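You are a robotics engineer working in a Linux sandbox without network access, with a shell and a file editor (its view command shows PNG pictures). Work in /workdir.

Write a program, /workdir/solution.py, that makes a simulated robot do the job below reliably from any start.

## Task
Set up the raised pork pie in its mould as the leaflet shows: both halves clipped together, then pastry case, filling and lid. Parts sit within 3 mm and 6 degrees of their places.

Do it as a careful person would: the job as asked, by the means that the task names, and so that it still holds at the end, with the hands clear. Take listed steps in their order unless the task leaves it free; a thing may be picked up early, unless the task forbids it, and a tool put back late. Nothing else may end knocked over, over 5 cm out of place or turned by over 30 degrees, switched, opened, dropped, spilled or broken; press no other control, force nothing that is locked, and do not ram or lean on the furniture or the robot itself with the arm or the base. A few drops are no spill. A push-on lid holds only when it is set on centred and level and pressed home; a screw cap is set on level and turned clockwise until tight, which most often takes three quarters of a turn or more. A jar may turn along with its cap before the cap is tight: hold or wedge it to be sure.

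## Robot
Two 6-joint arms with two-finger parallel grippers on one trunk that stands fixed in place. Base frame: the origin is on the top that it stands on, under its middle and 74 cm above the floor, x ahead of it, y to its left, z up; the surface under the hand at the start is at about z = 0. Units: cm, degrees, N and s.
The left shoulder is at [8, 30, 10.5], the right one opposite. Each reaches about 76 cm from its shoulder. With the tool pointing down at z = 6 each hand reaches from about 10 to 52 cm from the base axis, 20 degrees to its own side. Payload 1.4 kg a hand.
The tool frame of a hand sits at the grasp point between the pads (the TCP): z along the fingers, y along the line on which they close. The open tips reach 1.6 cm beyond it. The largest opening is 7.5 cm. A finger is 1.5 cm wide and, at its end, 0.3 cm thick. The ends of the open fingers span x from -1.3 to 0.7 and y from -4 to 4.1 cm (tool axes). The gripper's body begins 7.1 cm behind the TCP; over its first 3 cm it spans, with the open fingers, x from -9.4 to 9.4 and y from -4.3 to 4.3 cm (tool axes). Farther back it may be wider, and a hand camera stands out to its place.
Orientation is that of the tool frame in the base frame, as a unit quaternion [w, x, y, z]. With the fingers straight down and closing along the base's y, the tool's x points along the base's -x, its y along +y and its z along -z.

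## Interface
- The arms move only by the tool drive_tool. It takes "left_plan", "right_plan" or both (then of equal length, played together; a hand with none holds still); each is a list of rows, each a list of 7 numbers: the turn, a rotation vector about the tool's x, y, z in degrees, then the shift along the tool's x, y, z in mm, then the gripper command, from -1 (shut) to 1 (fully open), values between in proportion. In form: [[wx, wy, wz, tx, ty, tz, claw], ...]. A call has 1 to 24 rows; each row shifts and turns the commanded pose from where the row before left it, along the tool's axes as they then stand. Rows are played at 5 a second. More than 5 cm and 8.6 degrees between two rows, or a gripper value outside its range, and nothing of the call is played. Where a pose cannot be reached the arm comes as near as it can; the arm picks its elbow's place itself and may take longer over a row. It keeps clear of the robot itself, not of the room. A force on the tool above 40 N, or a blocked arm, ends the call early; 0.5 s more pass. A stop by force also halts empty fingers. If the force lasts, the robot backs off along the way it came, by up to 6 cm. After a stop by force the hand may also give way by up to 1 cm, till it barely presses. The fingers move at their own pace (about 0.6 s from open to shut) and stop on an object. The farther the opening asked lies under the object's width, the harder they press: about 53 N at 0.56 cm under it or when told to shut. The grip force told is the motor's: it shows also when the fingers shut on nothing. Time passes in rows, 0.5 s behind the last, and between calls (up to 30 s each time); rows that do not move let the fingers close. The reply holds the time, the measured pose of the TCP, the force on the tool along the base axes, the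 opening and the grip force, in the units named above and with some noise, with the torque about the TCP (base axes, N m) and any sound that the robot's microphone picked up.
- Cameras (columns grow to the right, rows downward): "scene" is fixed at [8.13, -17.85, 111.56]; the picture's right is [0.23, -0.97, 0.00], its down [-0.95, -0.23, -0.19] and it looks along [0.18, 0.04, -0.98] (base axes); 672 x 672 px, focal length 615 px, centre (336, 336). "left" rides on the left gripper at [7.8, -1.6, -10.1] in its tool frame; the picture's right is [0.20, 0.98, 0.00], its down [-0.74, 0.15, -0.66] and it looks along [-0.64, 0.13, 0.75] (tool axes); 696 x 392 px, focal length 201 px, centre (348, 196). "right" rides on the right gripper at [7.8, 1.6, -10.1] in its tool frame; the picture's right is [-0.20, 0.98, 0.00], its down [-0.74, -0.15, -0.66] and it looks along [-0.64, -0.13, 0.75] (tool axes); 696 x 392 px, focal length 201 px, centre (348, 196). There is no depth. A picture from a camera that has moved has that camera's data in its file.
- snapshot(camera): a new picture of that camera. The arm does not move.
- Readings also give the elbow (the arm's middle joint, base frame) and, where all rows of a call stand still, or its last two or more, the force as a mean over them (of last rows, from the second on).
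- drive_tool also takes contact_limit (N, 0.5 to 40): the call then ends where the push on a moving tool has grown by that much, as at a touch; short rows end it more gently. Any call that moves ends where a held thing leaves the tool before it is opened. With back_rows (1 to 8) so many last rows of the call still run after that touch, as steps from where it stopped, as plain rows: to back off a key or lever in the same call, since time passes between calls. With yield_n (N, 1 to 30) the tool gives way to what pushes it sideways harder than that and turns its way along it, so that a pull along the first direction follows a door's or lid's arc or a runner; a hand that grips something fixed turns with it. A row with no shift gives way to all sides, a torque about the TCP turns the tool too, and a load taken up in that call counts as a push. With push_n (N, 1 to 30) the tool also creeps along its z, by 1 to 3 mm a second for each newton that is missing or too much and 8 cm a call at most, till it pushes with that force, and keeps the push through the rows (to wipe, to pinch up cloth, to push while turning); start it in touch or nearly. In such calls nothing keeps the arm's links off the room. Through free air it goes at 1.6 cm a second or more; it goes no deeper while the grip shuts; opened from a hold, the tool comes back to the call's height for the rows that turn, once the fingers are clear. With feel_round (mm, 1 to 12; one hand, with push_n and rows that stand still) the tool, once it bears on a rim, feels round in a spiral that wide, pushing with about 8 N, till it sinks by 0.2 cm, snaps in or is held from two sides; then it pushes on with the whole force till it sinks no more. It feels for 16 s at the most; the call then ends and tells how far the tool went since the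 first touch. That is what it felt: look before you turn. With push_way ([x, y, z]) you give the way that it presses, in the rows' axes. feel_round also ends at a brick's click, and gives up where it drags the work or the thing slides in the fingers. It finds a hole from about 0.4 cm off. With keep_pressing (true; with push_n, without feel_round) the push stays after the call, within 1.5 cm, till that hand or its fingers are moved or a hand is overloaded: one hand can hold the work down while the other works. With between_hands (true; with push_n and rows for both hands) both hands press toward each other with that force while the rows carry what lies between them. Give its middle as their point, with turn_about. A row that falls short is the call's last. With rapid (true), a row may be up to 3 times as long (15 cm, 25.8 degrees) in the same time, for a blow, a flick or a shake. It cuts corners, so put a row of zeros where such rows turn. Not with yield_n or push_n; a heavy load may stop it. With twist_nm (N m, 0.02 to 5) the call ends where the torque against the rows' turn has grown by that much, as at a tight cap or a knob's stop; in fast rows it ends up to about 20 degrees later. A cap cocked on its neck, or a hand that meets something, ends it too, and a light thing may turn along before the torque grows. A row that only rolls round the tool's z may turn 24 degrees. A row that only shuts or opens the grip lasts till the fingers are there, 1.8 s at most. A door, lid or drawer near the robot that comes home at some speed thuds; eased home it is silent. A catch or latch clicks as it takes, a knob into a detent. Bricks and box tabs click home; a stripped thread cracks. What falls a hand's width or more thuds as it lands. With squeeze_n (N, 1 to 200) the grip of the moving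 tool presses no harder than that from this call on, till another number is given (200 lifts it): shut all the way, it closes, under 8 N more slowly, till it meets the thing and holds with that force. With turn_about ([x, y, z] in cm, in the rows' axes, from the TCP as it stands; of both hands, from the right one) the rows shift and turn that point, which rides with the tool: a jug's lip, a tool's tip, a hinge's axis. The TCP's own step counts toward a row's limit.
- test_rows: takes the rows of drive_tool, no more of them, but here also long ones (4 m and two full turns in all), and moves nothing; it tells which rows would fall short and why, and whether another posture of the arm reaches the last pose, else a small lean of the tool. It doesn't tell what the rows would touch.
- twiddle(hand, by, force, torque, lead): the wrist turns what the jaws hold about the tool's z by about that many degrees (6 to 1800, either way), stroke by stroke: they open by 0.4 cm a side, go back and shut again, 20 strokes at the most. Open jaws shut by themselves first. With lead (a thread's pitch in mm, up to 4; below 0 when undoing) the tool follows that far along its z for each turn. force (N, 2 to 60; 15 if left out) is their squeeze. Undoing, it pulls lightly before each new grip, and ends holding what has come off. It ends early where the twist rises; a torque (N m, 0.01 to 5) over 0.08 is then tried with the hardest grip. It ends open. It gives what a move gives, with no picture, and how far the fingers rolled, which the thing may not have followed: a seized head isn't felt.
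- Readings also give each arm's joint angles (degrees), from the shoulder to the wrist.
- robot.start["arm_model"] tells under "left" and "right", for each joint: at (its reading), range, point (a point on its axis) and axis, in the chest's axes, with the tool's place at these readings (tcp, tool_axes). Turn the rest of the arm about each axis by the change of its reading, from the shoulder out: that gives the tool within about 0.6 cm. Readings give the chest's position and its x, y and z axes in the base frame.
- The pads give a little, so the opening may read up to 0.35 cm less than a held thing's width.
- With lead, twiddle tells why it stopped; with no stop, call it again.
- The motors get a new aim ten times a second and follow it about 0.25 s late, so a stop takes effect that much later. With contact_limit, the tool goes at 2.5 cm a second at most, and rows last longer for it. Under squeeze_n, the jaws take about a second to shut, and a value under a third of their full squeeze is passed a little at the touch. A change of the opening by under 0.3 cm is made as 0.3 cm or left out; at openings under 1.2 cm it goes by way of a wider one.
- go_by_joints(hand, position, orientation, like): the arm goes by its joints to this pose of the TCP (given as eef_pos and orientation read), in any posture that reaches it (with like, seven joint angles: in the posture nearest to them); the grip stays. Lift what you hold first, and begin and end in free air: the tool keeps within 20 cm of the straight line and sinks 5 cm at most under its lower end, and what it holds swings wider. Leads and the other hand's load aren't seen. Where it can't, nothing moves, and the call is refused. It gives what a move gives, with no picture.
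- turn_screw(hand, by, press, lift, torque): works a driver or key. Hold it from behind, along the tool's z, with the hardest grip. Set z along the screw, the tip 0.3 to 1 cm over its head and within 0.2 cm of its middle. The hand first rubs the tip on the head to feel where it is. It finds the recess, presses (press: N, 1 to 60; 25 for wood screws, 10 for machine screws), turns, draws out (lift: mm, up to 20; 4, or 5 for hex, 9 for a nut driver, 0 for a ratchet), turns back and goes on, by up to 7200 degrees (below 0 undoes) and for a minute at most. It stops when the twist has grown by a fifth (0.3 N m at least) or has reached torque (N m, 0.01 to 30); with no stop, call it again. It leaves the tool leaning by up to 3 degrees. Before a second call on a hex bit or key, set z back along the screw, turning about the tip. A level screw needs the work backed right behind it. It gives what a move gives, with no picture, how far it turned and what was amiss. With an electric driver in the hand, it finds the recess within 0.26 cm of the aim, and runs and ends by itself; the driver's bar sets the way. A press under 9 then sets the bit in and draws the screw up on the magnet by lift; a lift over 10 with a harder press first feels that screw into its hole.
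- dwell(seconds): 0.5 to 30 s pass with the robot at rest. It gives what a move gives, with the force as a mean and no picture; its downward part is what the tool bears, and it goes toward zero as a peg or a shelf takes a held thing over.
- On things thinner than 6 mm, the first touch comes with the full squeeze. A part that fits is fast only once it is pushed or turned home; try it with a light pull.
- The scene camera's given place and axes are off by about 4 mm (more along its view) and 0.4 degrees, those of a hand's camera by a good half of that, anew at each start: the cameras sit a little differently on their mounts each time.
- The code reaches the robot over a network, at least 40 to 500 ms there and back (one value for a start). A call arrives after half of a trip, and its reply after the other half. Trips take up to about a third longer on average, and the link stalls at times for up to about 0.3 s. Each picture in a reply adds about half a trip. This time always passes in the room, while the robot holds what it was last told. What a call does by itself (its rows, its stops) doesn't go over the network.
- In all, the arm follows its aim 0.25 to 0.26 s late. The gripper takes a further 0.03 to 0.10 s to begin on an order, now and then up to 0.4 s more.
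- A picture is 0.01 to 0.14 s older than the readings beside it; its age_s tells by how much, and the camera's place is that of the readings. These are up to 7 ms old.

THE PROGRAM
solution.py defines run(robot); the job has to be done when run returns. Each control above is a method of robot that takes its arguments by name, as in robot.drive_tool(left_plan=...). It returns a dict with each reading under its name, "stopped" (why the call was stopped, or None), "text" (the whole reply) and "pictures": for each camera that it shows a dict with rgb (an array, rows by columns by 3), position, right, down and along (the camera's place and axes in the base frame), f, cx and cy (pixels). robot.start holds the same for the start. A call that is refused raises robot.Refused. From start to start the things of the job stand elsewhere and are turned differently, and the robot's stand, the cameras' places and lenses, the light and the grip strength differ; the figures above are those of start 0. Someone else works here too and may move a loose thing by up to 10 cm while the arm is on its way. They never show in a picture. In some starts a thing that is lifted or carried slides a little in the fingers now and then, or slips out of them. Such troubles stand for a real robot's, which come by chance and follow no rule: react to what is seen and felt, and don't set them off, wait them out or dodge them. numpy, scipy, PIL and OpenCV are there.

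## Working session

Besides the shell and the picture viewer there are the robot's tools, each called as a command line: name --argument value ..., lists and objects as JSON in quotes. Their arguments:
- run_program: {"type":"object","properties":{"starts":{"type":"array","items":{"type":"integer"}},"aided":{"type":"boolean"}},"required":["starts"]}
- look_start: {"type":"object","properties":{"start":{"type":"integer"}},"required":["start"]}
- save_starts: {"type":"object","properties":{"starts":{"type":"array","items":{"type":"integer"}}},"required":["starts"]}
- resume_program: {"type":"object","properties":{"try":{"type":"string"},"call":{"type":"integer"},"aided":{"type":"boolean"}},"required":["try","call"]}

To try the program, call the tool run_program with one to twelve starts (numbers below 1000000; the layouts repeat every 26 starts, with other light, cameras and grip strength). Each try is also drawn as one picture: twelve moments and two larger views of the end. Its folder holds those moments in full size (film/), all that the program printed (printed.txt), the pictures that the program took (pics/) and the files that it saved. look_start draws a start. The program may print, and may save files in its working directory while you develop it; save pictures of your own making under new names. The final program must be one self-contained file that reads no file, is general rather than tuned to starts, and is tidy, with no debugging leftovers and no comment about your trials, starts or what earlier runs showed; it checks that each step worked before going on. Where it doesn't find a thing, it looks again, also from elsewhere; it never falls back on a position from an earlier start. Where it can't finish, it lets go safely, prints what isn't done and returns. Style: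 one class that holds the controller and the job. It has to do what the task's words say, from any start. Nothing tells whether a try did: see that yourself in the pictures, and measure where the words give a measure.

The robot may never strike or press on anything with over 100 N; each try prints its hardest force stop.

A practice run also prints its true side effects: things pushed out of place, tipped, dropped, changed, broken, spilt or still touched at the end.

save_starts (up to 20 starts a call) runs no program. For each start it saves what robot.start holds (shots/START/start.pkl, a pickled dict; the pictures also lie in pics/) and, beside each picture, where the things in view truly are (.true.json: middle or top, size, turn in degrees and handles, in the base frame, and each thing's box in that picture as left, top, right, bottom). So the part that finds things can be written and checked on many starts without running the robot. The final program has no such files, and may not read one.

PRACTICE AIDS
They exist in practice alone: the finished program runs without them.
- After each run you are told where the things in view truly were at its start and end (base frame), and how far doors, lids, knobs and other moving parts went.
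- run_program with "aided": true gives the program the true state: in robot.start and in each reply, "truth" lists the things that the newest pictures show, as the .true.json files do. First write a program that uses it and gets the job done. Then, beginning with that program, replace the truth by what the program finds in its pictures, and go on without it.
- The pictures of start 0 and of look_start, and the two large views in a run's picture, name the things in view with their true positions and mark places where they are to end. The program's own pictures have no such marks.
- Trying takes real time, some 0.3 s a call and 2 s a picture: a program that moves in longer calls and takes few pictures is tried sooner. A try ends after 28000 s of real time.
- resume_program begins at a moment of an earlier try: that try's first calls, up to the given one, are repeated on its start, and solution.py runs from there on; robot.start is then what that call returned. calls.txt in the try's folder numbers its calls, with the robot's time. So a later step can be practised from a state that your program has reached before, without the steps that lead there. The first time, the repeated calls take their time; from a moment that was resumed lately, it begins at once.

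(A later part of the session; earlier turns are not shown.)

```bash
cd /workdir; python3 -c "
import json,pickle
for s in range(28):
    d=pickle.load(open(f'shots/{s}/start.pkl','rb'))
    th={}
    seen=set()
    print('---',s,'L',d['left_eef_pos'],'R',d['right_eef_pos'],'cam',d['pictures']['scene']['position'],d['pictures']['scene']['f'])
    for c in ['scene','left','right']:
        for t in json.load(open(f'shots/{s}/pics/000_{c}.true.json'))['things']:
            k=(t['name'],tuple(t['centre']))
            if k in seen: continue
            seen.add(k)
            if 'pie' in t['name'] or t['name'].split()[0] in ('mould','pastry','pork','red'):
                print('  ',c[0],t['name'],t['centre'],t['yaw'],t['tilt'], t['size'] if s<2 else '')
            else: print('  ',c[0],'OTHER',t)
"
```

```text
--- 0 L [39.71, 29.57, 11.29] R [18.82, -62.92, 11.63] cam [  8.13 -17.85 111.56] 615.2
   s mould half [28.0, -5.2, 4.1] -19.0 0 [13.2, 3.3, 5.2]
   s mould half [44.2, -12.6, 4.1] 18.0 0 [13.2, 3.3, 5.2]
   s mould clip [24.5, -14.0, 4.3] -90.0 0 [1.6, 1.2, 5.6]
   s mould clip [24.5, -40.0, 4.3] -90.0 0 [1.6, 1.2, 5.6]
   s pastry case [45.8, -46.5, 4.3] 142.0 0 [8.8, 6.0, 5.6]
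   s pork filling [16.8, -48.5, 2.3] 92.0 90 [7.4, 4.6, 4.1]
   s pastry lid [33.5, -47.0, 3.7] -90.0 0 [9.2, 6.4, 2.8]
   s mould base [34.0, -27.0, 1.9] -90.0 0 [16.0, 9.0, 0.7]
   s red prep board [34.0, -27.0, 1.8] -90.0 0 [56.0, 28.0, 3.5]
--- 1 L [39.17, 29.56, 11.36] R [39.79, -29.53, 11.9] cam [  4.25   0.59 101.9 ] 824.0
   s mould half [26.0, 23.8, 3.9] 76.0 21 [13.2, 3.3, 5.2]
   s mould half [40.5, 0.3, 4.1] 128.0 0 [13.2, 3.3, 5.2]
   s mould clip [19.5, 11.0, 4.3] -90.0 0 [1.6, 1.2, 5.6]
   s mould clip [19.5, -15.0, 4.3] -90.0 0 [1.6, 1.2, 5.6]
   s pastry case [41.2, -16.7, 4.3] 64.0 0 [8.8, 6.0, 5.6]
   s pork filling [37.9, -26.0, 3.6] 6.0 0 [7.4, 4.6, 4.1]
   s pastry lid [28.5, -22.0, 3.7] -90.0 0 [9.2, 6.4, 2.8]
   s mould base [29.0, -2.0, 1.9] -90.0 0 [16.0, 9.0, 0.7]
   s red prep board [29.0, -2.0, 1.8] -90.0 0 [56.0, 28.0, 3.5]
   s pork pie leaflet [57.8, -1.2, 13.3] -88.0 0 [42.0, 19.3, 26.5]
--- 2 L [39.76, 29.56, 12.3] R [18.85, -62.91, 11.07] cam [-12.04 -15.23 108.03] 682.9
   s mould half [25.6, -2.9, 4.1] 14.0 0 
   s mould half [39.4, -14.7, 4.1] -178.0 0 
   s mould clip [19.5, -14.0, 4.3] -90.0 0 
   s mould clip [19.5, -40.0, 4.3] -90.0 0 
   s pastry case [40.7, -39.8, 4.3] 7.0 0 
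   s pork filling [11.6, -42.1, 2.3] 89.0 90 
   s pastry lid [28.5, -47.0, 3.7] -90.0 0 
   s mould base [29.0, -27.0, 1.9] -90.0 0 
   s red prep board [29.0, -27.0, 1.8] -90.0 0 
--- 3 L [39.77, 29.46, 11.12] R [39.74, -29.5, 11.93] cam [-35.52  53.79 105.78] 923.2
   s mould half [25.1, 0.3, 4.1] -43.0 0 
   s mould half [38.7, -3.2, 4.1] -92.0 0 
   s mould clip [24.5, -9.0, 4.3] -90.0 0 
   s mould clip [24.5, -35.0, 4.3] -90.0 0 
   s pastry case [44.9, -34.2, 4.3] -161.0 0 
   s pork filling [25.6, -52.3, 2.7] 173.0 25 
   s pastry lid [33.5, -42.0, 3.7] -90.0 0 
   s mould base [34.0, -22.0, 1.9] -90.0 0 
   s red prep board [34.0, -22.0, 1.8] -90.0 0 
   s pork pie leaflet [62.4, -24.7, 13.3] -87.0 0 
--- 4 L [39.71, 29.5, 11.27] R [18.91, -62.84, 11.63] cam [ -0.31 -21.32 109.98] 640.9
   s mould half [23.5, -9.3, 4.1] 1.0 0 
   s mould half [44.3, -23.1, 4.1] -96.0 0 
   s mould clip [24.5, -19.0, 4.3] -90.0 0 
   s mould clip [24.5, -45.0, 4.3] -90.0 0 
   s pastry case [45.4, -40.5, 4.3] -109.0 0 
   s pork filling [23.6, -33.6, 3.6] -139.0 0 
   s pastry lid [33.5, -52.0, 3.7] -90.0 0 
   s mould base [34.0, -32.0, 1.9] -90.0 0 
   s red prep board [34.0, -32.0, 1.8] -90.0 0 
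--- 5 L [39.78, 29.48, 10.47] R [39.67, -29.54, 11.97] cam [ -5.06   3.96 113.15] 586.9
   s mould half [13.4, -15.4, 3.7] -165.0 12 
   s mould half [40.3, -20.6, 4.1] -117.0 0 
   s mould clip [19.5, -24.0, 4.3] -90.0 0 
   s mould clip [19.5, -50.0, 4.3] -90.0 0 
   s pastry case [40.0, -33.9, 4.3] -36.0 0 
   s pork filling [19.3, -62.5, 3.6] 51.0 0 
   s pastry lid [28.5, -57.0, 3.7] -90.0 0 
   s mould base [29.0, -37.0, 1.9] -90.0 0 
   s red prep board [29.0, -37.0, 1.8] -90.0 0 
   s pork pie leaflet [57.1, -37.4, 13.3] -88.0 0 
--- 6 L [39.72, 29.55, 11.31] R [39.69, -29.51, 11.93] cam [ -0.83 -13.75 135.22] 923.2
   s mould half [39.3, 27.6, 4.1] 98.0 0 
   s mould half [47.5, 21.9, 4.1] 99.0 0 
   s mould clip [24.5, 16.0, 4.3] -90.0 0 
   s mould clip [24.5, -10.0, 4.3] -90.0 0 
   s pastry case [45.7, -3.2, 4.3] -102.0 0 
   s pork filling [24.2, -18.5, 3.6] -90.0 0 
   s pastry lid [33.5, -17.0, 3.7] -90.0 0 
   s mould base [34.0, 3.0, 1.9] -90.0 0 
   s red prep board [34.0, 3.0, 1.8] -90.0 0 
   s pork pie leaflet [64.3, -5.4, 13.3] -87.0 0 
--- 7 L [39.67, 29.54, 11.21] R [39.72, -29.48, 11.87] cam [  9.91  -4.61 102.  ] 702.9
   s mould half [26.4, 23.6, 4.1] -142.0 0 
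   s mould half [40.1, 11.4, 4.1] -125.0 0 
   s mould clip [19.5, 11.0, 4.3] -90.0 0 
   s mould clip [19.5, -15.0, 4.3] -90.0 0 
   s pastry case [41.1, -15.1, 4.3] -10.0 0 
   s pork filling [20.8, -31.3, 3.2] -105.0 24 
   s pastry lid [28.5, -22.0, 3.7] -90.0 0 
   s pork pie leaflet [59.7, -6.5, 13.3] -88.0 0 
   s mould base [29.0, -2.0, 1.9] -90.0 0 
   s red prep board [29.0, -2.0, 1.8] -90.0 0 
--- 8 L [39.71, 29.5, 11.03] R [18.89, -62.78, 11.74] cam [-6.21 50.4  76.77] 692.3
   s mould half [32.0, -12.2, 4.1] 87.0 0 
   s mould half [41.7, -13.0, 4.1] -90.0 0 
   s mould clip [24.5, -19.0, 4.3] -90.0 0 
   s mould clip [24.5, -45.0, 4.3] -90.0 0 
   s pastry case [45.3, -25.3, 4.3] 163.0 0 
   s pork filling [24.0, -62.5, 2.7] -158.0 23 
   s pastry lid [33.5, -52.0, 3.7] -90.0 0 
   s mould base [34.0, -32.0, 1.9] -90.0 0 
   s red prep board [34.0, -32.0, 1.8] -90.0 0 
--- 9 L [39.87, 29.56, 12.03] R [39.67, -29.62, 11.94] cam [ 5.95  7.14 99.86] 770.7
   s mould half [40.8, 28.0, 4.1] -127.0 0 
   s mould half [44.5, 9.2, 4.1] -105.0 0 
   s mould clip [24.5, 16.0, 4.3] -90.0 0 
   s mould clip [24.5, -10.0, 4.3] -90.0 0 
   s pastry case [45.8, -16.0, 4.3] -112.0 0 
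   s pork filling [20.2, -6.5, 3.6] 92.0 0 
   s pastry lid [33.5, -17.0, 3.7] -90.0 0 
   s mould base [34.0, 3.0, 1.9] -90.0 0 
   s red prep board [34.0, 3.0, 1.8] -90.0 0 
   s pork pie leaflet [64.0, 6.1, 13.3] -97.0 0 
--- 10 L [39.75, 29.9, 10.94] R [18.84, -62.99, 11.9] cam [ -0.83  -5.69 112.22] 606.7
   s mould half [36.4, -1.0, 3.8] -69.0 19 
   s mould half [42.8, -20.6, 4.1] 98.0 0 
   s mould clip [19.5, -14.0, 4.3] -90.0 0 
   s mould clip [19.5, -40.0, 4.3] -90.0 0 
   s pastry case [41.2, -49.1, 4.3] -179.0 0 
   s pork filling [19.3, -47.2, 3.6] 91.0 0 
   s pastry lid [28.5, -47.0, 3.7] -90.0 0 
   s mould base [29.0, -27.0, 1.9] -90.0 0 
   s red prep board [29.0, -27.0, 1.8] -90.0 0 
--- 11 L [39.21, 29.53, 11.12] R [18.97, -62.72, 11.71] cam [  3.36   5.23 110.54] 651.9
   s mould half [27.2, -3.0, 4.1] -90.0 0 
   s mould half [42.9, -18.6, 4.1] 95.0 0 
   s mould clip [19.5, -9.0, 4.3] -90.0 0 
   s mould clip [19.5, -35.0, 4.3] -90.0 0 
   s pastry case [38.2, -38.2, 4.3] 165.0 0 
   s pork filling [15.7, -42.1, 3.6] 149.0 0 
   s pastry lid [28.5, -42.0, 3.7] -90.0 0 
   s mould base [29.0, -22.0, 1.9] -90.0 0 
   s red prep board [29.0, -22.0, 1.8] -90.0 0 
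--- 12 L [39.75, 29.51, 11.24] R [39.77, -29.52, 11.91] cam [-42.68  55.18 101.82] 923.2
   s mould half [30.2, 2.8, 4.1] 110.0 0 
   s mould half [46.8, -2.6, 4.1] -94.0 0 
   s mould clip [24.5, -9.0, 4.3] -90.0 0 
   s mould clip [24.5, -35.0, 4.3] -90.0 0 
   s pastry case [46.2, -31.3, 4.3] -60.0 0 
   s pork filling [22.9, -27.6, 3.6] 38.0 0 
   s pastry lid [33.5, -42.0, 3.7] -90.0 0 
   s mould base [34.0, -22.0, 1.9] -90.0 0 
   s red prep board [34.0, -22.0, 1.8] -90.0 0 
   s pork pie leaflet [64.3, -24.7, 13.3] -85.0 0 
--- 13 L [39.65, 29.56, 11.29] R [18.9, -62.88, 11.63] cam [ -3.63   6.89 108.69] 597.6
   s mould half [27.9, 1.2, 3.8] 106.0 15 
   s mould half [36.7, -8.0, 4.1] -90.0 0 
   s mould clip [19.5, -14.0, 4.3] -90.0 0 
   s mould clip [19.5, -40.0, 4.3] -90.0 0 
   s pastry case [38.5, -47.0, 4.3] -90.0 0 
   s pork filling [18.8, -54.2, 3.6] 146.0 0 
   s pastry lid [28.5, -47.0, 3.7] -90.0 0 
   s mould base [29.0, -27.0, 1.9] -90.0 0 
   s red prep board [29.0, -27.0, 1.8] -90.0 0 
--- 14 L [39.57, 29.57, 11.28] R [18.83, -62.95, 11.67] cam [-12.71 -13.24 108.45] 734.1
   s mould half [20.2, -0.2, 4.1] -169.0 0 
   s mould half [29.7, -9.8, 4.1] -4.0 0 
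   s mould clip [19.5, -9.0, 4.3] -90.0 0 
   s mould clip [19.5, -35.0, 4.3] -90.0 0 
   s pastry case [38.5, -42.0, 4.3] -90.0 0 
   s pork filling [18.9, -28.2, 3.6] 136.0 0 
   s pastry lid [28.5, -42.0, 3.7] -90.0 0 
   s mould base [29.0, -22.0, 1.9] -90.0 0 
   s red prep board [29.0, -22.0, 1.8] -90.0 0 
--- 15 L [39.91, 29.48, 11.32] R [39.78, -29.55, 12.33] cam [-4.81  1.71 98.18] 828.9
   s mould half [25.0, 0.8, 4.1] -83.0 0 
   s mould half [40.9, 19.7, 4.1] 89.0 0 
   s mould clip [24.5, 16.0, 4.3] -90.0 0 
   s mould clip [24.5, -10.0, 4.3] -90.0 0 
   s pastry case [44.0, -13.2, 4.3] -66.0 0 
   s pork filling [43.6, -26.6, 3.1] 50.0 24 
   s pastry lid [33.5, -17.0, 3.7] -90.0 0 
   s mould base [34.0, 3.0, 1.9] -90.0 0 
   s red prep board [34.0, 3.0, 1.8] -90.0 0 
   s pork pie leaflet [65.7, 8.9, 13.3] -88.0 0 
--- 16 L [39.89, 29.6, 11.23] R [19.05, -62.89, 11.64] cam [  0.95   2.6  115.87] 606.7
   s mould half [35.9, -12.2, 4.1] -105.0 0 
   s mould half [45.6, -17.8, 4.1] 80.0 0 
   s mould clip [24.5, -24.0, 4.3] -90.0 0 
   s mould clip [24.5, -50.0, 4.3] -90.0 0 
   s pastry case [45.3, -56.1, 4.3] -174.0 0 
   s pork filling [46.8, -66.4, 3.1] 62.0 24 
   s pastry lid [33.5, -57.0, 3.7] -90.0 0 
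   s mould base [34.0, -37.0, 1.9] -90.0 0 
   s red prep board [34.0, -37.0, 1.8] -90.0 0 
--- 17 L [39.48, 29.58, 11.31] R [39.64, -29.53, 11.96] cam [ 4.4   2.49 99.64] 695.0
   s mould half [26.5, 21.0, 3.7] -80.0 14 
   s mould half [44.4, 1.9, 4.1] -115.0 0 
   s mould clip [24.5, 6.0, 4.3] -90.0 0 
   s mould clip [24.5, -20.0, 4.3] -90.0 0 
   s pastry case [43.2, -21.4, 4.3] 104.0 0 
   s pork filling [25.5, -36.9, 3.0] -101.0 19 
   s pastry lid [33.5, -27.0, 3.7] -90.0 0 
   s mould base [34.0, -7.0, 1.9] -90.0 0 
   s red prep board [34.0, -7.0, 1.8] -90.0 0 
   s pork pie leaflet [64.1, -3.6, 13.3] -86.0 0 
--- 18 L [39.82, 29.55, 11.6] R [39.59, -29.57, 12.55] cam [10.85 19.08 98.38] 713.2
   s mould half [30.0, 21.8, 3.6] -35.0 10 
   s mould half [46.2, 6.7, 4.1] -107.0 0 
   s mould clip [24.5, 6.0, 4.3] -90.0 0 
   s mould clip [24.5, -20.0, 4.3] -90.0 0 
   s pastry case [45.5, -14.2, 4.3] 97.0 0 
   s pork filling [24.1, -37.2, 2.9] -46.0 20 
   s pastry lid [33.5, -27.0, 3.7] -90.0 0 
   s mould base [34.0, -7.0, 1.9] -90.0 0 
   s red prep board [34.0, -7.0, 1.8] -90.0 0 
   s pork pie leaflet [62.2, -0.3, 13.3] -87.0 0 
--- 19 L [39.55, 29.56, 11.32] R [39.7, -29.61, 11.9] cam [ 4.94  0.6  99.69] 793.4
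   s mould half [24.9, 26.3, 4.1] 157.0 0 
   s mould half [44.9, 23.3, 4.1] -45.0 0 
   s mould clip [24.5, 16.0, 4.3] -90.0 0 
   s mould clip [24.5, -10.0, 4.3] -90.0 0 
   s pastry case [44.3, -19.5, 4.3] -25.0 0 
   s pork filling [32.0, -27.5, 2.9] 85.0 16 
   s pastry lid [33.5, -17.0, 3.7] -90.0 0 
   s mould base [34.0, 3.0, 1.9] -90.0 0 
   s red prep board [34.0, 3.0, 1.8] -90.0 0 
   s pork pie leaflet [63.0, -6.0, 13.3] -85.0 0 
--- 20 L [39.68, 29.53, 11.23] R [18.88, -62.86, 11.77] cam [-13.19  -4.07 112.66] 654.4
   s mould half [16.5, -2.4, 3.9] -174.0 20 
   s mould half [39.2, -8.3, 4.1] -169.0 0 
   s mould clip [19.5, -14.0, 4.3] -90.0 0 
   s mould clip [19.5, -40.0, 4.3] -90.0 0 
   s pastry case [40.4, -40.4, 4.3] 103.0 0 
   s pork filling [41.7, -59.7, 2.3] -156.0 90 
   s pastry lid [28.5, -47.0, 3.7] -90.0 0 
   s mould base [29.0, -27.0, 1.9] -90.0 0 
   s red prep board [29.0, -27.0, 1.8] -90.0 0 
--- 21 L [39.71, 29.51, 11.46] R [39.47, -29.54, 12.18] cam [12.78 21.62 98.21] 742.8
   s mould half [40.7, 24.9, 1.7] 168.0 90 
   s mould half [44.1, 9.3, 4.1] -177.0 0 
   s mould clip [24.5, 6.0, 4.3] -90.0 0 
   s mould clip [24.5, -20.0, 4.3] -90.0 0 
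   s pastry case [43.5, -27.0, 4.3] -90.0 0 
   s pork filling [24.2, -14.4, 3.6] -3.0 0 
   s pastry lid [33.5, -27.0, 3.7] -90.0 0 
   s mould base [34.0, -7.0, 1.9] -90.0 0 
   s red prep board [34.0, -7.0, 1.8] -90.0 0 
   s pork pie leaflet [64.7, -11.9, 13.3] -95.0 0 
--- 22 L [39.81, 29.51, 11.28] R [18.92, -62.95, 11.68] cam [ -0.68 -39.54 106.39] 688.1
   s mould half [25.7, 4.2, 4.1] 167.0 0 
   s mould half [45.9, -12.1, 4.1] 80.0 0 
   s mould clip [24.5, -9.0, 4.3] -90.0 0 
   s mould clip [24.5, -35.0, 4.3] -90.0 0 
   s pastry case [46.6, -30.8, 4.3] 90.0 0 
   s pork filling [28.0, -54.2, 2.3] -1.0 90 
   s pastry lid [33.5, -42.0, 3.7] -90.0 0 
--- 23 L [39.66, 29.59, 11.27] R [39.79, -29.46, 11.86] cam [ 0.4   0.75 99.71] 772.9
   s mould half [32.9, 19.6, 3.8] 43.0 15 
   s mould half [45.8, 9.5, 4.1] 61.0 0 
   s mould clip [24.5, 6.0, 4.3] -90.0 0 
   s mould clip [24.5, -20.0, 4.3] -90.0 0 
   s pastry case [43.8, -20.8, 4.3] -102.0 0 
   s pork filling [15.3, -20.5, 2.3] 101.0 90 
   s pastry lid [33.5, -27.0, 3.7] -90.0 0 
   s mould base [34.0, -7.0, 1.9] -90.0 0 
   s red prep board [34.0, -7.0, 1.8] -90.0 0 
   s pork pie leaflet [63.8, -12.0, 13.3] -92.0 0 
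--- 24 L [39.67, 29.54, 10.67] R [18.82, -62.87, 11.95] cam [ -1.23   0.46 107.88] 571.3
   s mould half [25.0, -3.3, 2.5] -125.0 90 
   s mould half [41.7, -13.0, 4.1] -90.0 0 
   s mould clip [24.5, -19.0, 4.3] -90.0 0 
   s mould clip [24.5, -45.0, 4.3] -90.0 0 
   s pastry case [45.2, -38.4, 4.3] 75.0 0 
   s pork filling [24.0, -56.4, 3.6] 26.0 0 
   s pastry lid [33.5, -52.0, 3.7] -90.0 0 
   s mould base [34.0, -32.0, 1.9] -90.0 0 
   s red prep board [34.0, -32.0, 1.8] -90.0 0 
--- 25 L [39.72, 29.45, 11.74] R [16.03, -54.31, 12.32] cam [  3.19 -40.21 110.2 ] 723.7
   s mould half [28.4, -7.4, 4.1] 82.0 0 
   s mould half [36.7, -13.0, 4.1] -90.0 0 
   s mould clip [19.5, -19.0, 4.3] -90.0 0 
   s mould clip [19.5, -45.0, 4.3] -90.0 0 
   s pastry case [40.5, -53.8, 4.3] 42.0 0 
   s pork filling [10.8, -45.5, 2.3] 100.0 90 
   s pastry lid [28.5, -52.0, 3.7] -90.0 0 
   s mould base [29.0, -32.0, 1.9] -90.0 0 
   s red prep board [29.0, -32.0, 1.8] -90.0 0 
--- 26 L [39.69, 29.56, 11.3] R [18.83, -62.92, 11.63] cam [  6.48   9.69 107.35] 711.3
   s mould half [28.0, -5.2, 4.1] -19.0 0 
   s mould half [44.2, -12.6, 4.1] 18.0 0 
   s mould clip [24.5, -14.0, 4.3] -90.0 0 
   s mould clip [24.5, -40.0, 4.3] -90.0 0 
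   s pastry case [45.8, -46.5, 4.3] 142.0 0 
   s pork filling [16.8, -48.5, 2.3] 92.0 90 
   s pastry lid [33.5, -47.0, 3.7] -90.0 0 
   s mould base [34.0, -27.0, 1.9] -90.0 0 
   s red prep board [34.0, -27.0, 1.8] -90.0 0 
--- 27 L [39.19, 29.57, 11.34] R [39.77, -29.53, 11.92] cam [-8.08 -8.54 97.78] 741.3
   s mould half [26.0, 23.8, 3.9] 76.0 21 
   s mould half [40.5, 0.3, 4.1] 128.0 0 
   s mould clip [19.5, 11.0, 4.3] -90.0 0 
   s mould clip [19.5, -15.0, 4.3] -90.0 0 
   s pastry case [41.2, -16.7, 4.3] 64.0 0 
   s pork filling [37.9, -26.0, 3.6] 6.0 0 
   s pastry lid [28.5, -22.0, 3.7] -90.0 0 
   s mould base [29.0, -2.0, 1.9] -90.0 0 
   s red prep board [29.0, -2.0, 1.8] -90.0 0 
   s pork pie leaflet [57.8, -1.2, 13.3] -88.0 0 
```

```bash
cd /workdir; mkdir -p tools; cat > tools/sheet.py <<'E'
import json,pickle,sys,numpy as np
from PIL import Image, ImageDraw
def sheet(starts,out):
    W,H=640,400
    S=Image.new('RGB',(W*3,H*3))
    for i,s in enumerate(starts):
        im=Image.open(f'shots/{s}/pics/000_scene.png')
        T=json.load(open(f'shots/{s}/pics/000_scene.true.json'))['things']
        b=np.array([t['box'] for t in T if 'leaflet' not in t['name']])
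        x0,y0,x1,y1=b[:,0].min()-15,b[:,1].min()-15,b[:,2].max()+15,b[:,3].max()+15
        w=max(x1-x0,(y1-y0)*W/H);h=w*H/W
        cx,cy=(x0+x1)/2,(y0+y1)/2
        c=im.crop((int(cx-w/2),int(cy-h/2),int(cx+w/2),int(cy+h/2))).resize((W,H),Image.LANCZOS)
        ImageDraw.Draw(c).text((5,5),str(s),fill=(255,255,0),font_size=24)
        S.paste(c,((i%3)*W,(i//3)*H))
    S.save(out)
sheet(range(0,9),'/tmp/s0.png');sheet(range(9,18),'/tmp/s1.png');sheet(range(18,27),'/tmp/s2.png')
E
python3 tools/sheet.py
```

```text
Traceback (most recent call last):
  File "/workdir/tools/sheet.py", line 17, in <module>
    sheet(range(0,9),'/tmp/s0.png');sheet(range(9,18),'/tmp/s1.png');sheet(range(18,27),'/tmp/s2.png')
                                                                     ~~~~~^^^^^^^^^^^^^^^^^^^^^^^^^^^^
  File "/workdir/tools/sheet.py", line 9, in sheet
    b=np.array([t['box'] for t in T if 'leaflet' not in t['name']])
                ~^^^^^^^
KeyError: 'box'
```

View /tmp/s0.png

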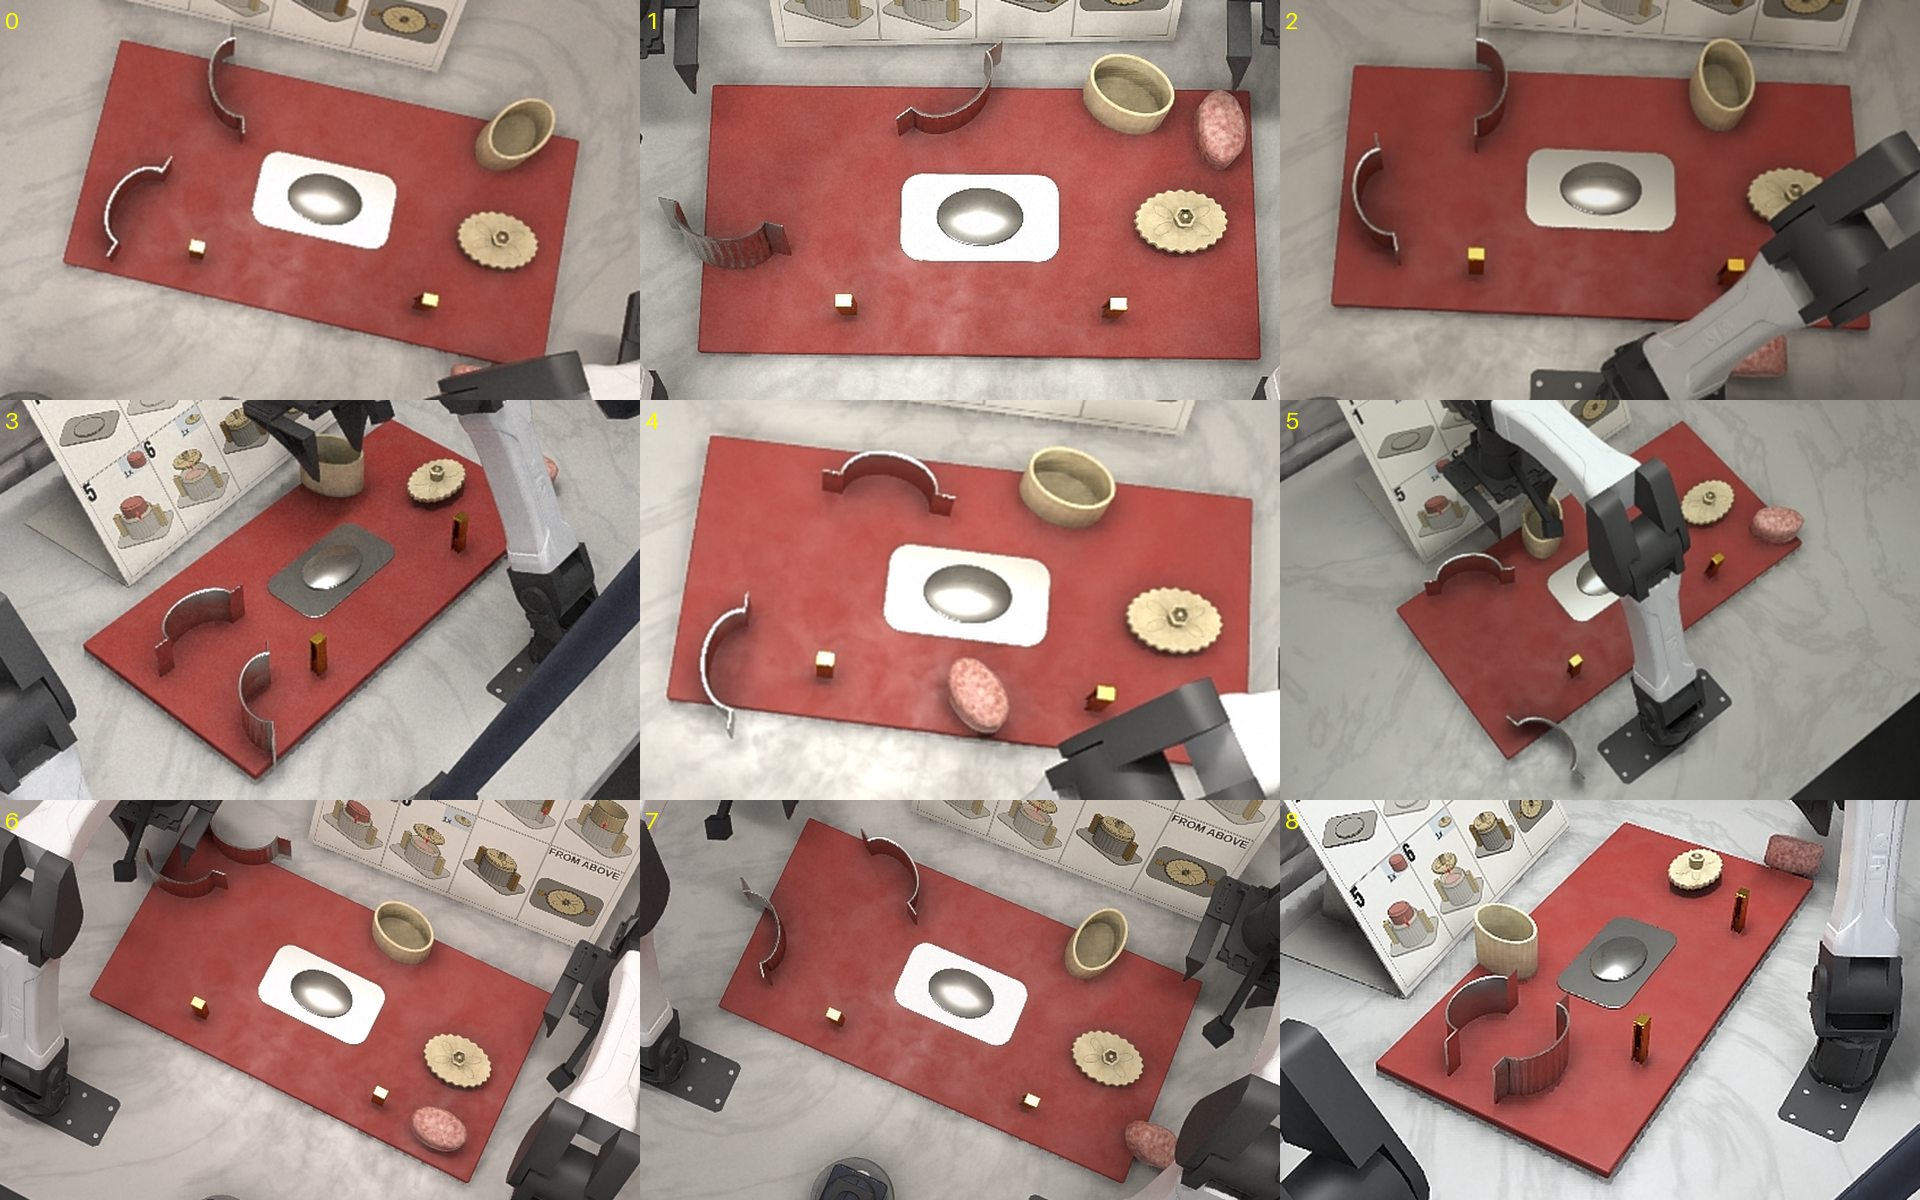

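View /tmp/s1.png

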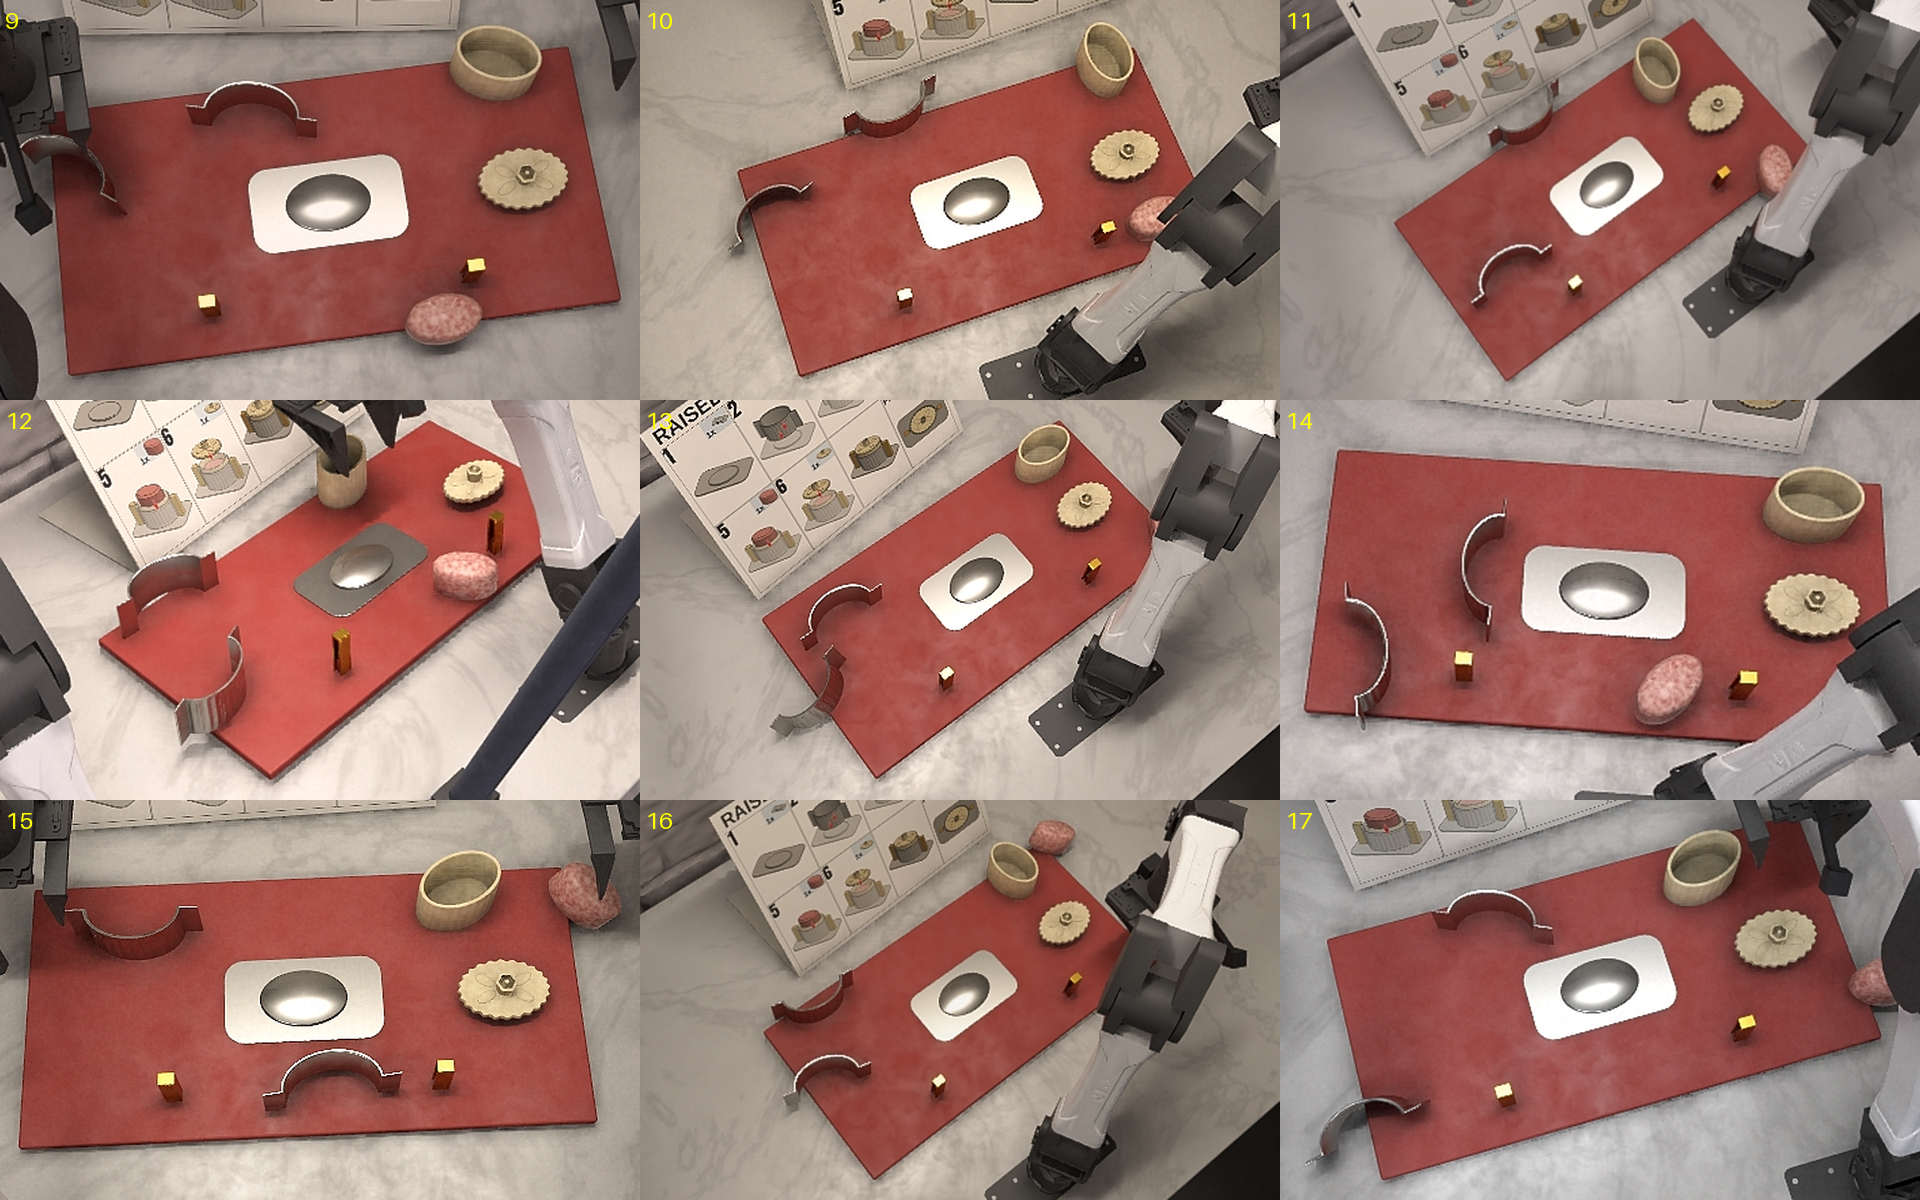

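View /tmp/s2.png

```text
The path /tmp/s2.png does not exist. Please provide a valid path.
```

```bash
cd /workdir; sed -i "s/if 'leaflet' not in t\['name'\]/if 'leaflet' not in t['name'] and 'box' in t/" tools/sheet.py; python3 tools/sheet.py; grep -L xxx shots/*/pics/000_scene.true.json | head -0; python3 -c "
import json
for s in range(40):
  for c in ['scene','left','right']:
    for t in json.load(open(f'shots/{s}/pics/000_{c}.true.json'))['things']:
        if 'box' not in t or set(t)-{'name','centre','size','yaw','tilt','foot_top_z','box'}: print(s,c,t)
" | head -20
```

```text
0 left {'name': 'mould half', 'centre': [28.0, -5.2, 4.1], 'size': [13.2, 3.3, 5.2], 'yaw': -19.0, 'tilt': 0, 'foot_top_z': [1.5, 6.7]}
0 left {'name': 'mould half', 'centre': [44.2, -12.6, 4.1], 'size': [13.2, 3.3, 5.2], 'yaw': 18.0, 'tilt': 0, 'foot_top_z': [1.5, 6.7]}
0 left {'name': 'mould clip', 'centre': [24.5, -14.0, 4.3], 'size': [1.6, 1.2, 5.6], 'yaw': -90.0, 'tilt': 0, 'foot_top_z': [1.5, 7.1]}
0 left {'name': 'mould clip', 'centre': [24.5, -40.0, 4.3], 'size': [1.6, 1.2, 5.6], 'yaw': -90.0, 'tilt': 0, 'foot_top_z': [1.5, 7.1]}
0 left {'name': 'pastry case', 'centre': [45.8, -46.5, 4.3], 'size': [8.8, 6.0, 5.6], 'yaw': 142.0, 'tilt': 0, 'foot_top_z': [1.5, 7.1]}
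0 left {'name': 'pork filling', 'centre': [16.8, -48.5, 2.3], 'size': [7.4, 4.6, 4.1], 'yaw': 92.0, 'tilt': 90, 'foot_top_z': [-0.4, 5.0]}
0 left {'name': 'pastry lid', 'centre': [33.5, -47.0, 3.7], 'size': [9.2, 6.4, 2.8], 'yaw': -90.0, 'tilt': 0, 'foot_top_z': [2.3, 5.1]}
0 left {'name': 'mould base', 'centre': [34.0, -27.0, 1.9], 'size': [16.0, 9.0, 0.7], 'yaw': -90.0, 'tilt': 0, 'foot_top_z': [1.5, 2.2]}
0 right {'name': 'mould half', 'centre': [28.0, -5.2, 4.1], 'size': [13.2, 3.3, 5.2], 'yaw': -19.0, 'tilt': 0, 'foot_top_z': [1.5, 6.7]}
0 right {'name': 'mould clip', 'centre': [24.5, -14.0, 4.3], 'size': [1.6, 1.2, 5.6], 'yaw': -90.0, 'tilt': 0, 'foot_top_z': [1.5, 7.1]}
1 left {'name': 'mould half', 'centre': [26.0, 23.8, 3.9], 'size': [13.2, 3.3, 5.2], 'yaw': 76.0, 'tilt': 21, 'foot_top_z': [0.0, 7.7]}
1 left {'name': 'mould clip', 'centre': [19.5, 11.0, 4.3], 'size': [1.6, 1.2, 5.6], 'yaw': -90.0, 'tilt': 0, 'foot_top_z': [1.5, 7.1]}
1 left {'name': 'mould clip', 'centre': [19.5, -15.0, 4.3], 'size': [1.6, 1.2, 5.6], 'yaw': -90.0, 'tilt': 0, 'foot_top_z': [1.5, 7.1]}
1 left {'name': 'pastry case', 'centre': [41.2, -16.7, 4.3], 'size': [8.8, 6.0, 5.6], 'yaw': 64.0, 'tilt': 0, 'foot_top_z': [1.5, 7.1]}
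1 left {'name': 'pork filling', 'centre': [37.9, -26.0, 3.6], 'size': [7.4, 4.6, 4.1], 'yaw': 6.0, 'tilt': 0, 'foot_top_z': [1.5, 5.6]}
1 left {'name': 'pastry lid', 'centre': [28.5, -22.0, 3.7], 'size': [9.2, 6.4, 2.8], 'yaw': -90.0, 'tilt': 0, 'foot_top_z': [2.3, 5.1]}
1 left {'name': 'mould base', 'centre': [29.0, -2.0, 1.9], 'size': [16.0, 9.0, 0.7], 'yaw': -90.0, 'tilt': 0, 'foot_top_z': [1.5, 2.2]}
1 right {'name': 'mould half', 'centre': [26.0, 23.8, 3.9], 'size': [13.2, 3.3, 5.2], 'yaw': 76.0, 'tilt': 21, 'foot_top_z': [0.0, 7.7]}
1 right {'name': 'mould clip', 'centre': [19.5, 11.0, 4.3], 'size': [1.6, 1.2, 5.6], 'yaw': -90.0, 'tilt': 0, 'foot_top_z': [1.5, 7.1]}
1 right {'name': 'mould clip', 'centre': [19.5, -15.0, 4.3], 'size': [1.6, 1.2, 5.6], 'yaw': -90.0, 'tilt': 0, 'foot_top_z': [1.5, 7.1]}Traceback (most recent call last):
  File "<string>", line 6, in <module>
    if 'box' not in t or set(t)-{'name','centre','size','yaw','tilt','foot_top_z','box'}: print(s,c,t)
                                                                                          ~~~~~^^^^^^^
BrokenPipeError: [Errno 32] Broken pipe
```

View /tmp/s2.png

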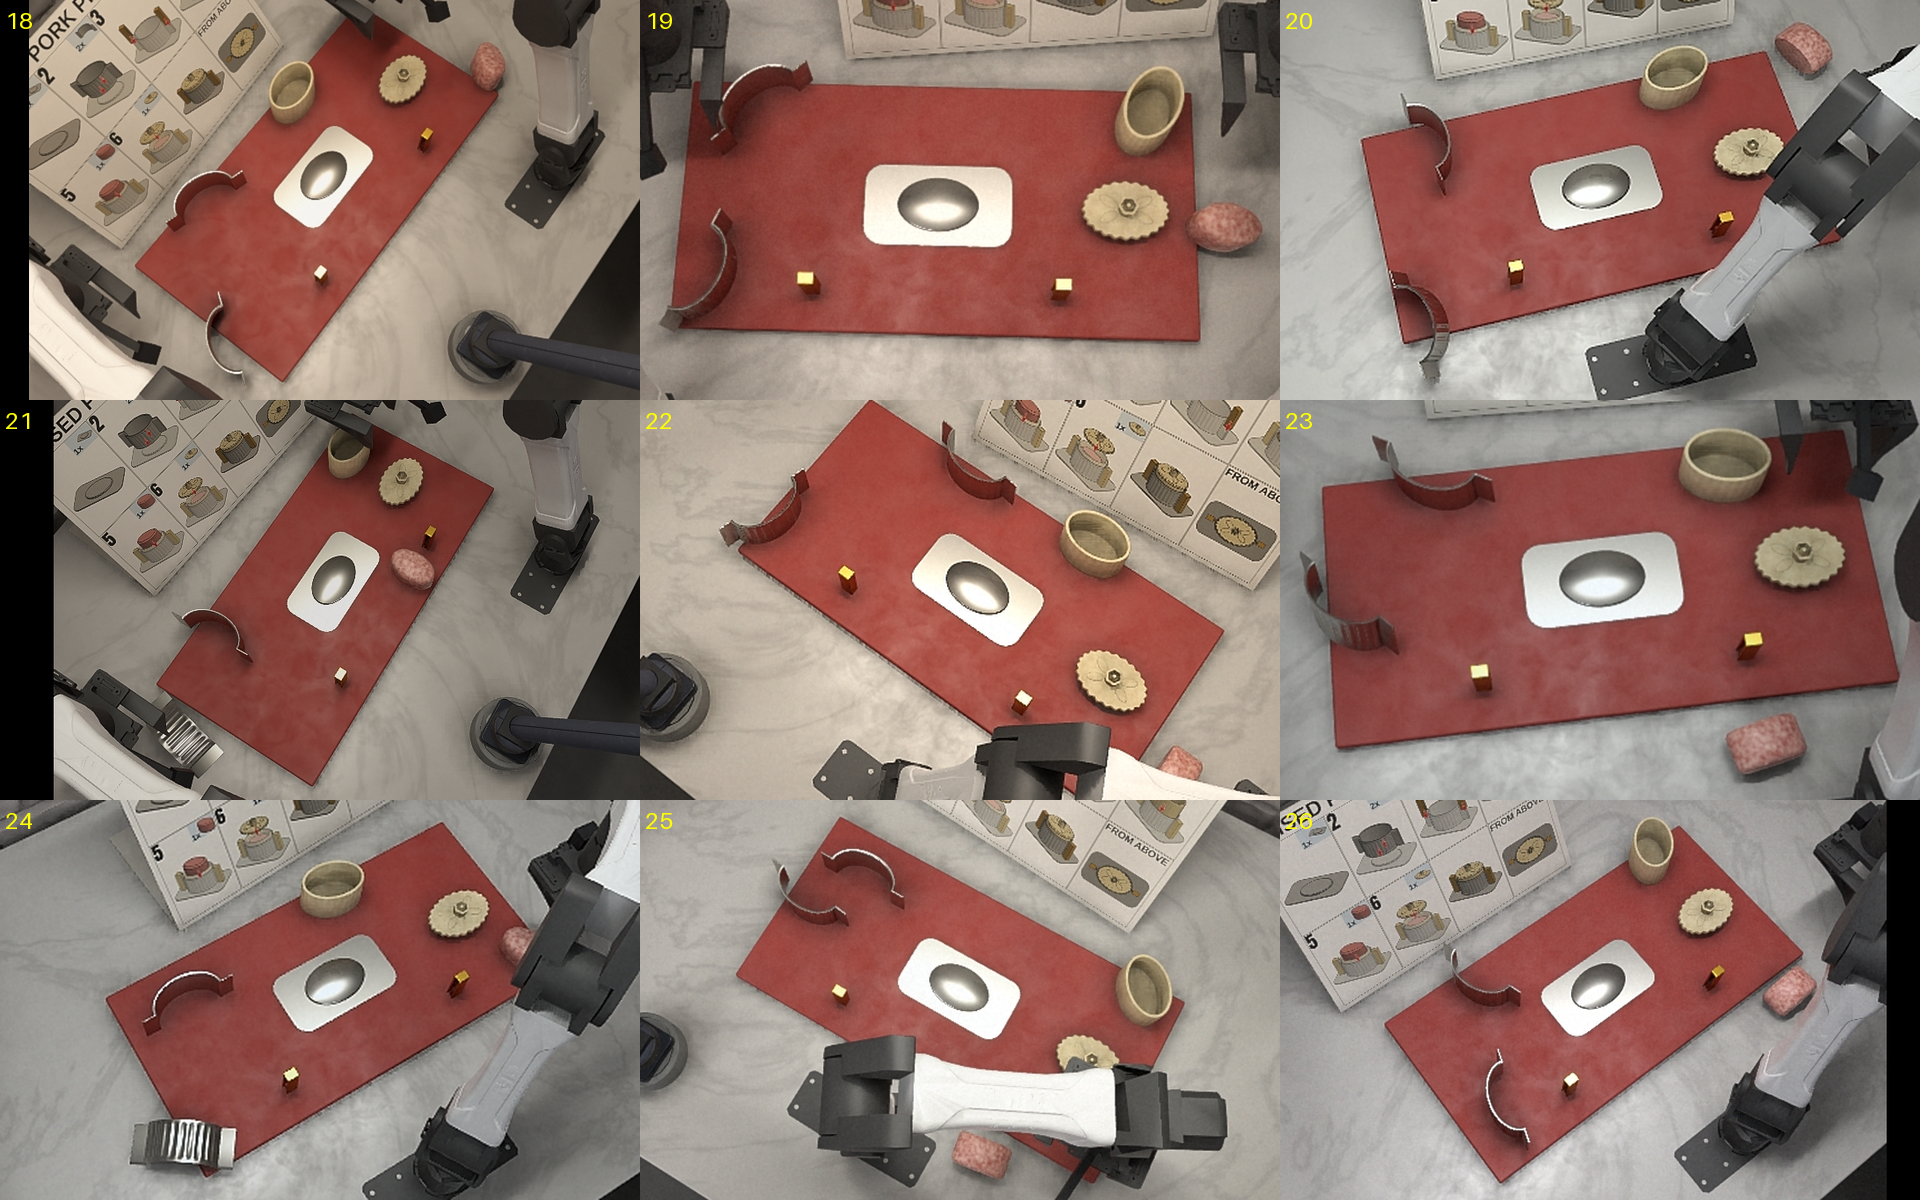

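```bash
cd /workdir; cat > solution.py <<'E'
import numpy as np, pickle, os, sys, time
from scipy.spatial.transform import Rotation as Rot
def Rq(q): return Rot.from_quat([q[1],q[2],q[3],q[0]]).as_matrix()
def down(yaw=0,pitch=0,roll=0):
    return Rot.from_euler('z',yaw,degrees=True).as_matrix()@np.diag([-1.,1,-1])@Rot.from_euler('yx',[pitch,roll],degrees=True).as_matrix()
def run(robot):
    print(os.getcwd(), os.listdir('.'), sys.path, __file__)
    print(os.path.exists('/workdir/tools/sheet.py'))
    log=[]
    st=robot.start
    print(st.get('truth'))
    cmd={h:(np.array(st[h+'_eef_pos']),Rq(st[h+'_orientation'])) for h in('left','right')}
    def go(h,p,R,claw=1,**kw):
        p0,R0=cmd[h];p=np.array(p,float)
        rv=Rot.from_matrix(R0.T@R).as_rotvec()
        n=int(max(1,np.ceil(np.linalg.norm(p-p0)/3),np.ceil(np.degrees(np.linalg.norm(rv))/7)))
        rows=[]
        for i in range(n):
            Ri=R0@Rot.from_rotvec(rv*i/n).as_matrix()
            rows.append(list(np.degrees(rv)/n)+list(Ri.T@(p-p0)/n*10)+[claw])
        rows+= [[0]*6+[claw]]*2
        for i in range(0,len(rows),24):
            t=time.time()
            r=robot.drive_tool(**{h+'_plan':rows[i:i+24]},**kw)
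        cmd[h]=(p,R)
        print('go',p,'->',r[h+'_eef_pos'],np.degrees(Rot.from_matrix(R.T@Rq(r[h+'_orientation'])).as_rotvec()).round(2),r[h+'_joint angles'],r[h+'_force'],r['stopped'],list(r['pictures']),round(time.time()-t,1),r['clock'])
        log.append(r)
        return r
    def snap(c):
        t=time.time();r=robot.snapshot(camera=c);log.append(r);print('snap',c,round(time.time()-t,1),r['clock']);return r
    h='right'
    r=go(h,[30,-45,16],down())
    print(r['text'])
    for i in range(2): go(h,[30,-45,16],down())
    r=snap(h);print(r['text'])
    go(h,[34,-27,16],down());snap(h)
    go(h,[34,-27,6],down());snap(h)
    go(h,[34,-27,12],down())
    go(h,[24.5,-33,12],down(-90));snap(h)
    go(h,[24.5,-40,12],down(-90));snap(h)
    go(h,[24.5,-40,11],down(90));snap(h)
    go(h,[24.5,-40,11],down(0));snap(h)
    go(h,[33.5,-47,9],down(0));snap(h)
    go(h,[45.8,-46.5,11],down(0));snap(h)
    go(h,[44.2,-12.6,11],down(18));snap(h)
    go(h,[28,-7,11],down(-19));snap(h)
    go(h,[28,-7,11],down(-19),claw=0);snap(h)
    go(h,[28,-7,11],down(-19),claw=-1);snap(h)
    go(h,[28,-25,14],down(-19));snap('scene')
    pickle.dump(log,open('log.pkl','wb'))
E
```

```text
(no output)
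```

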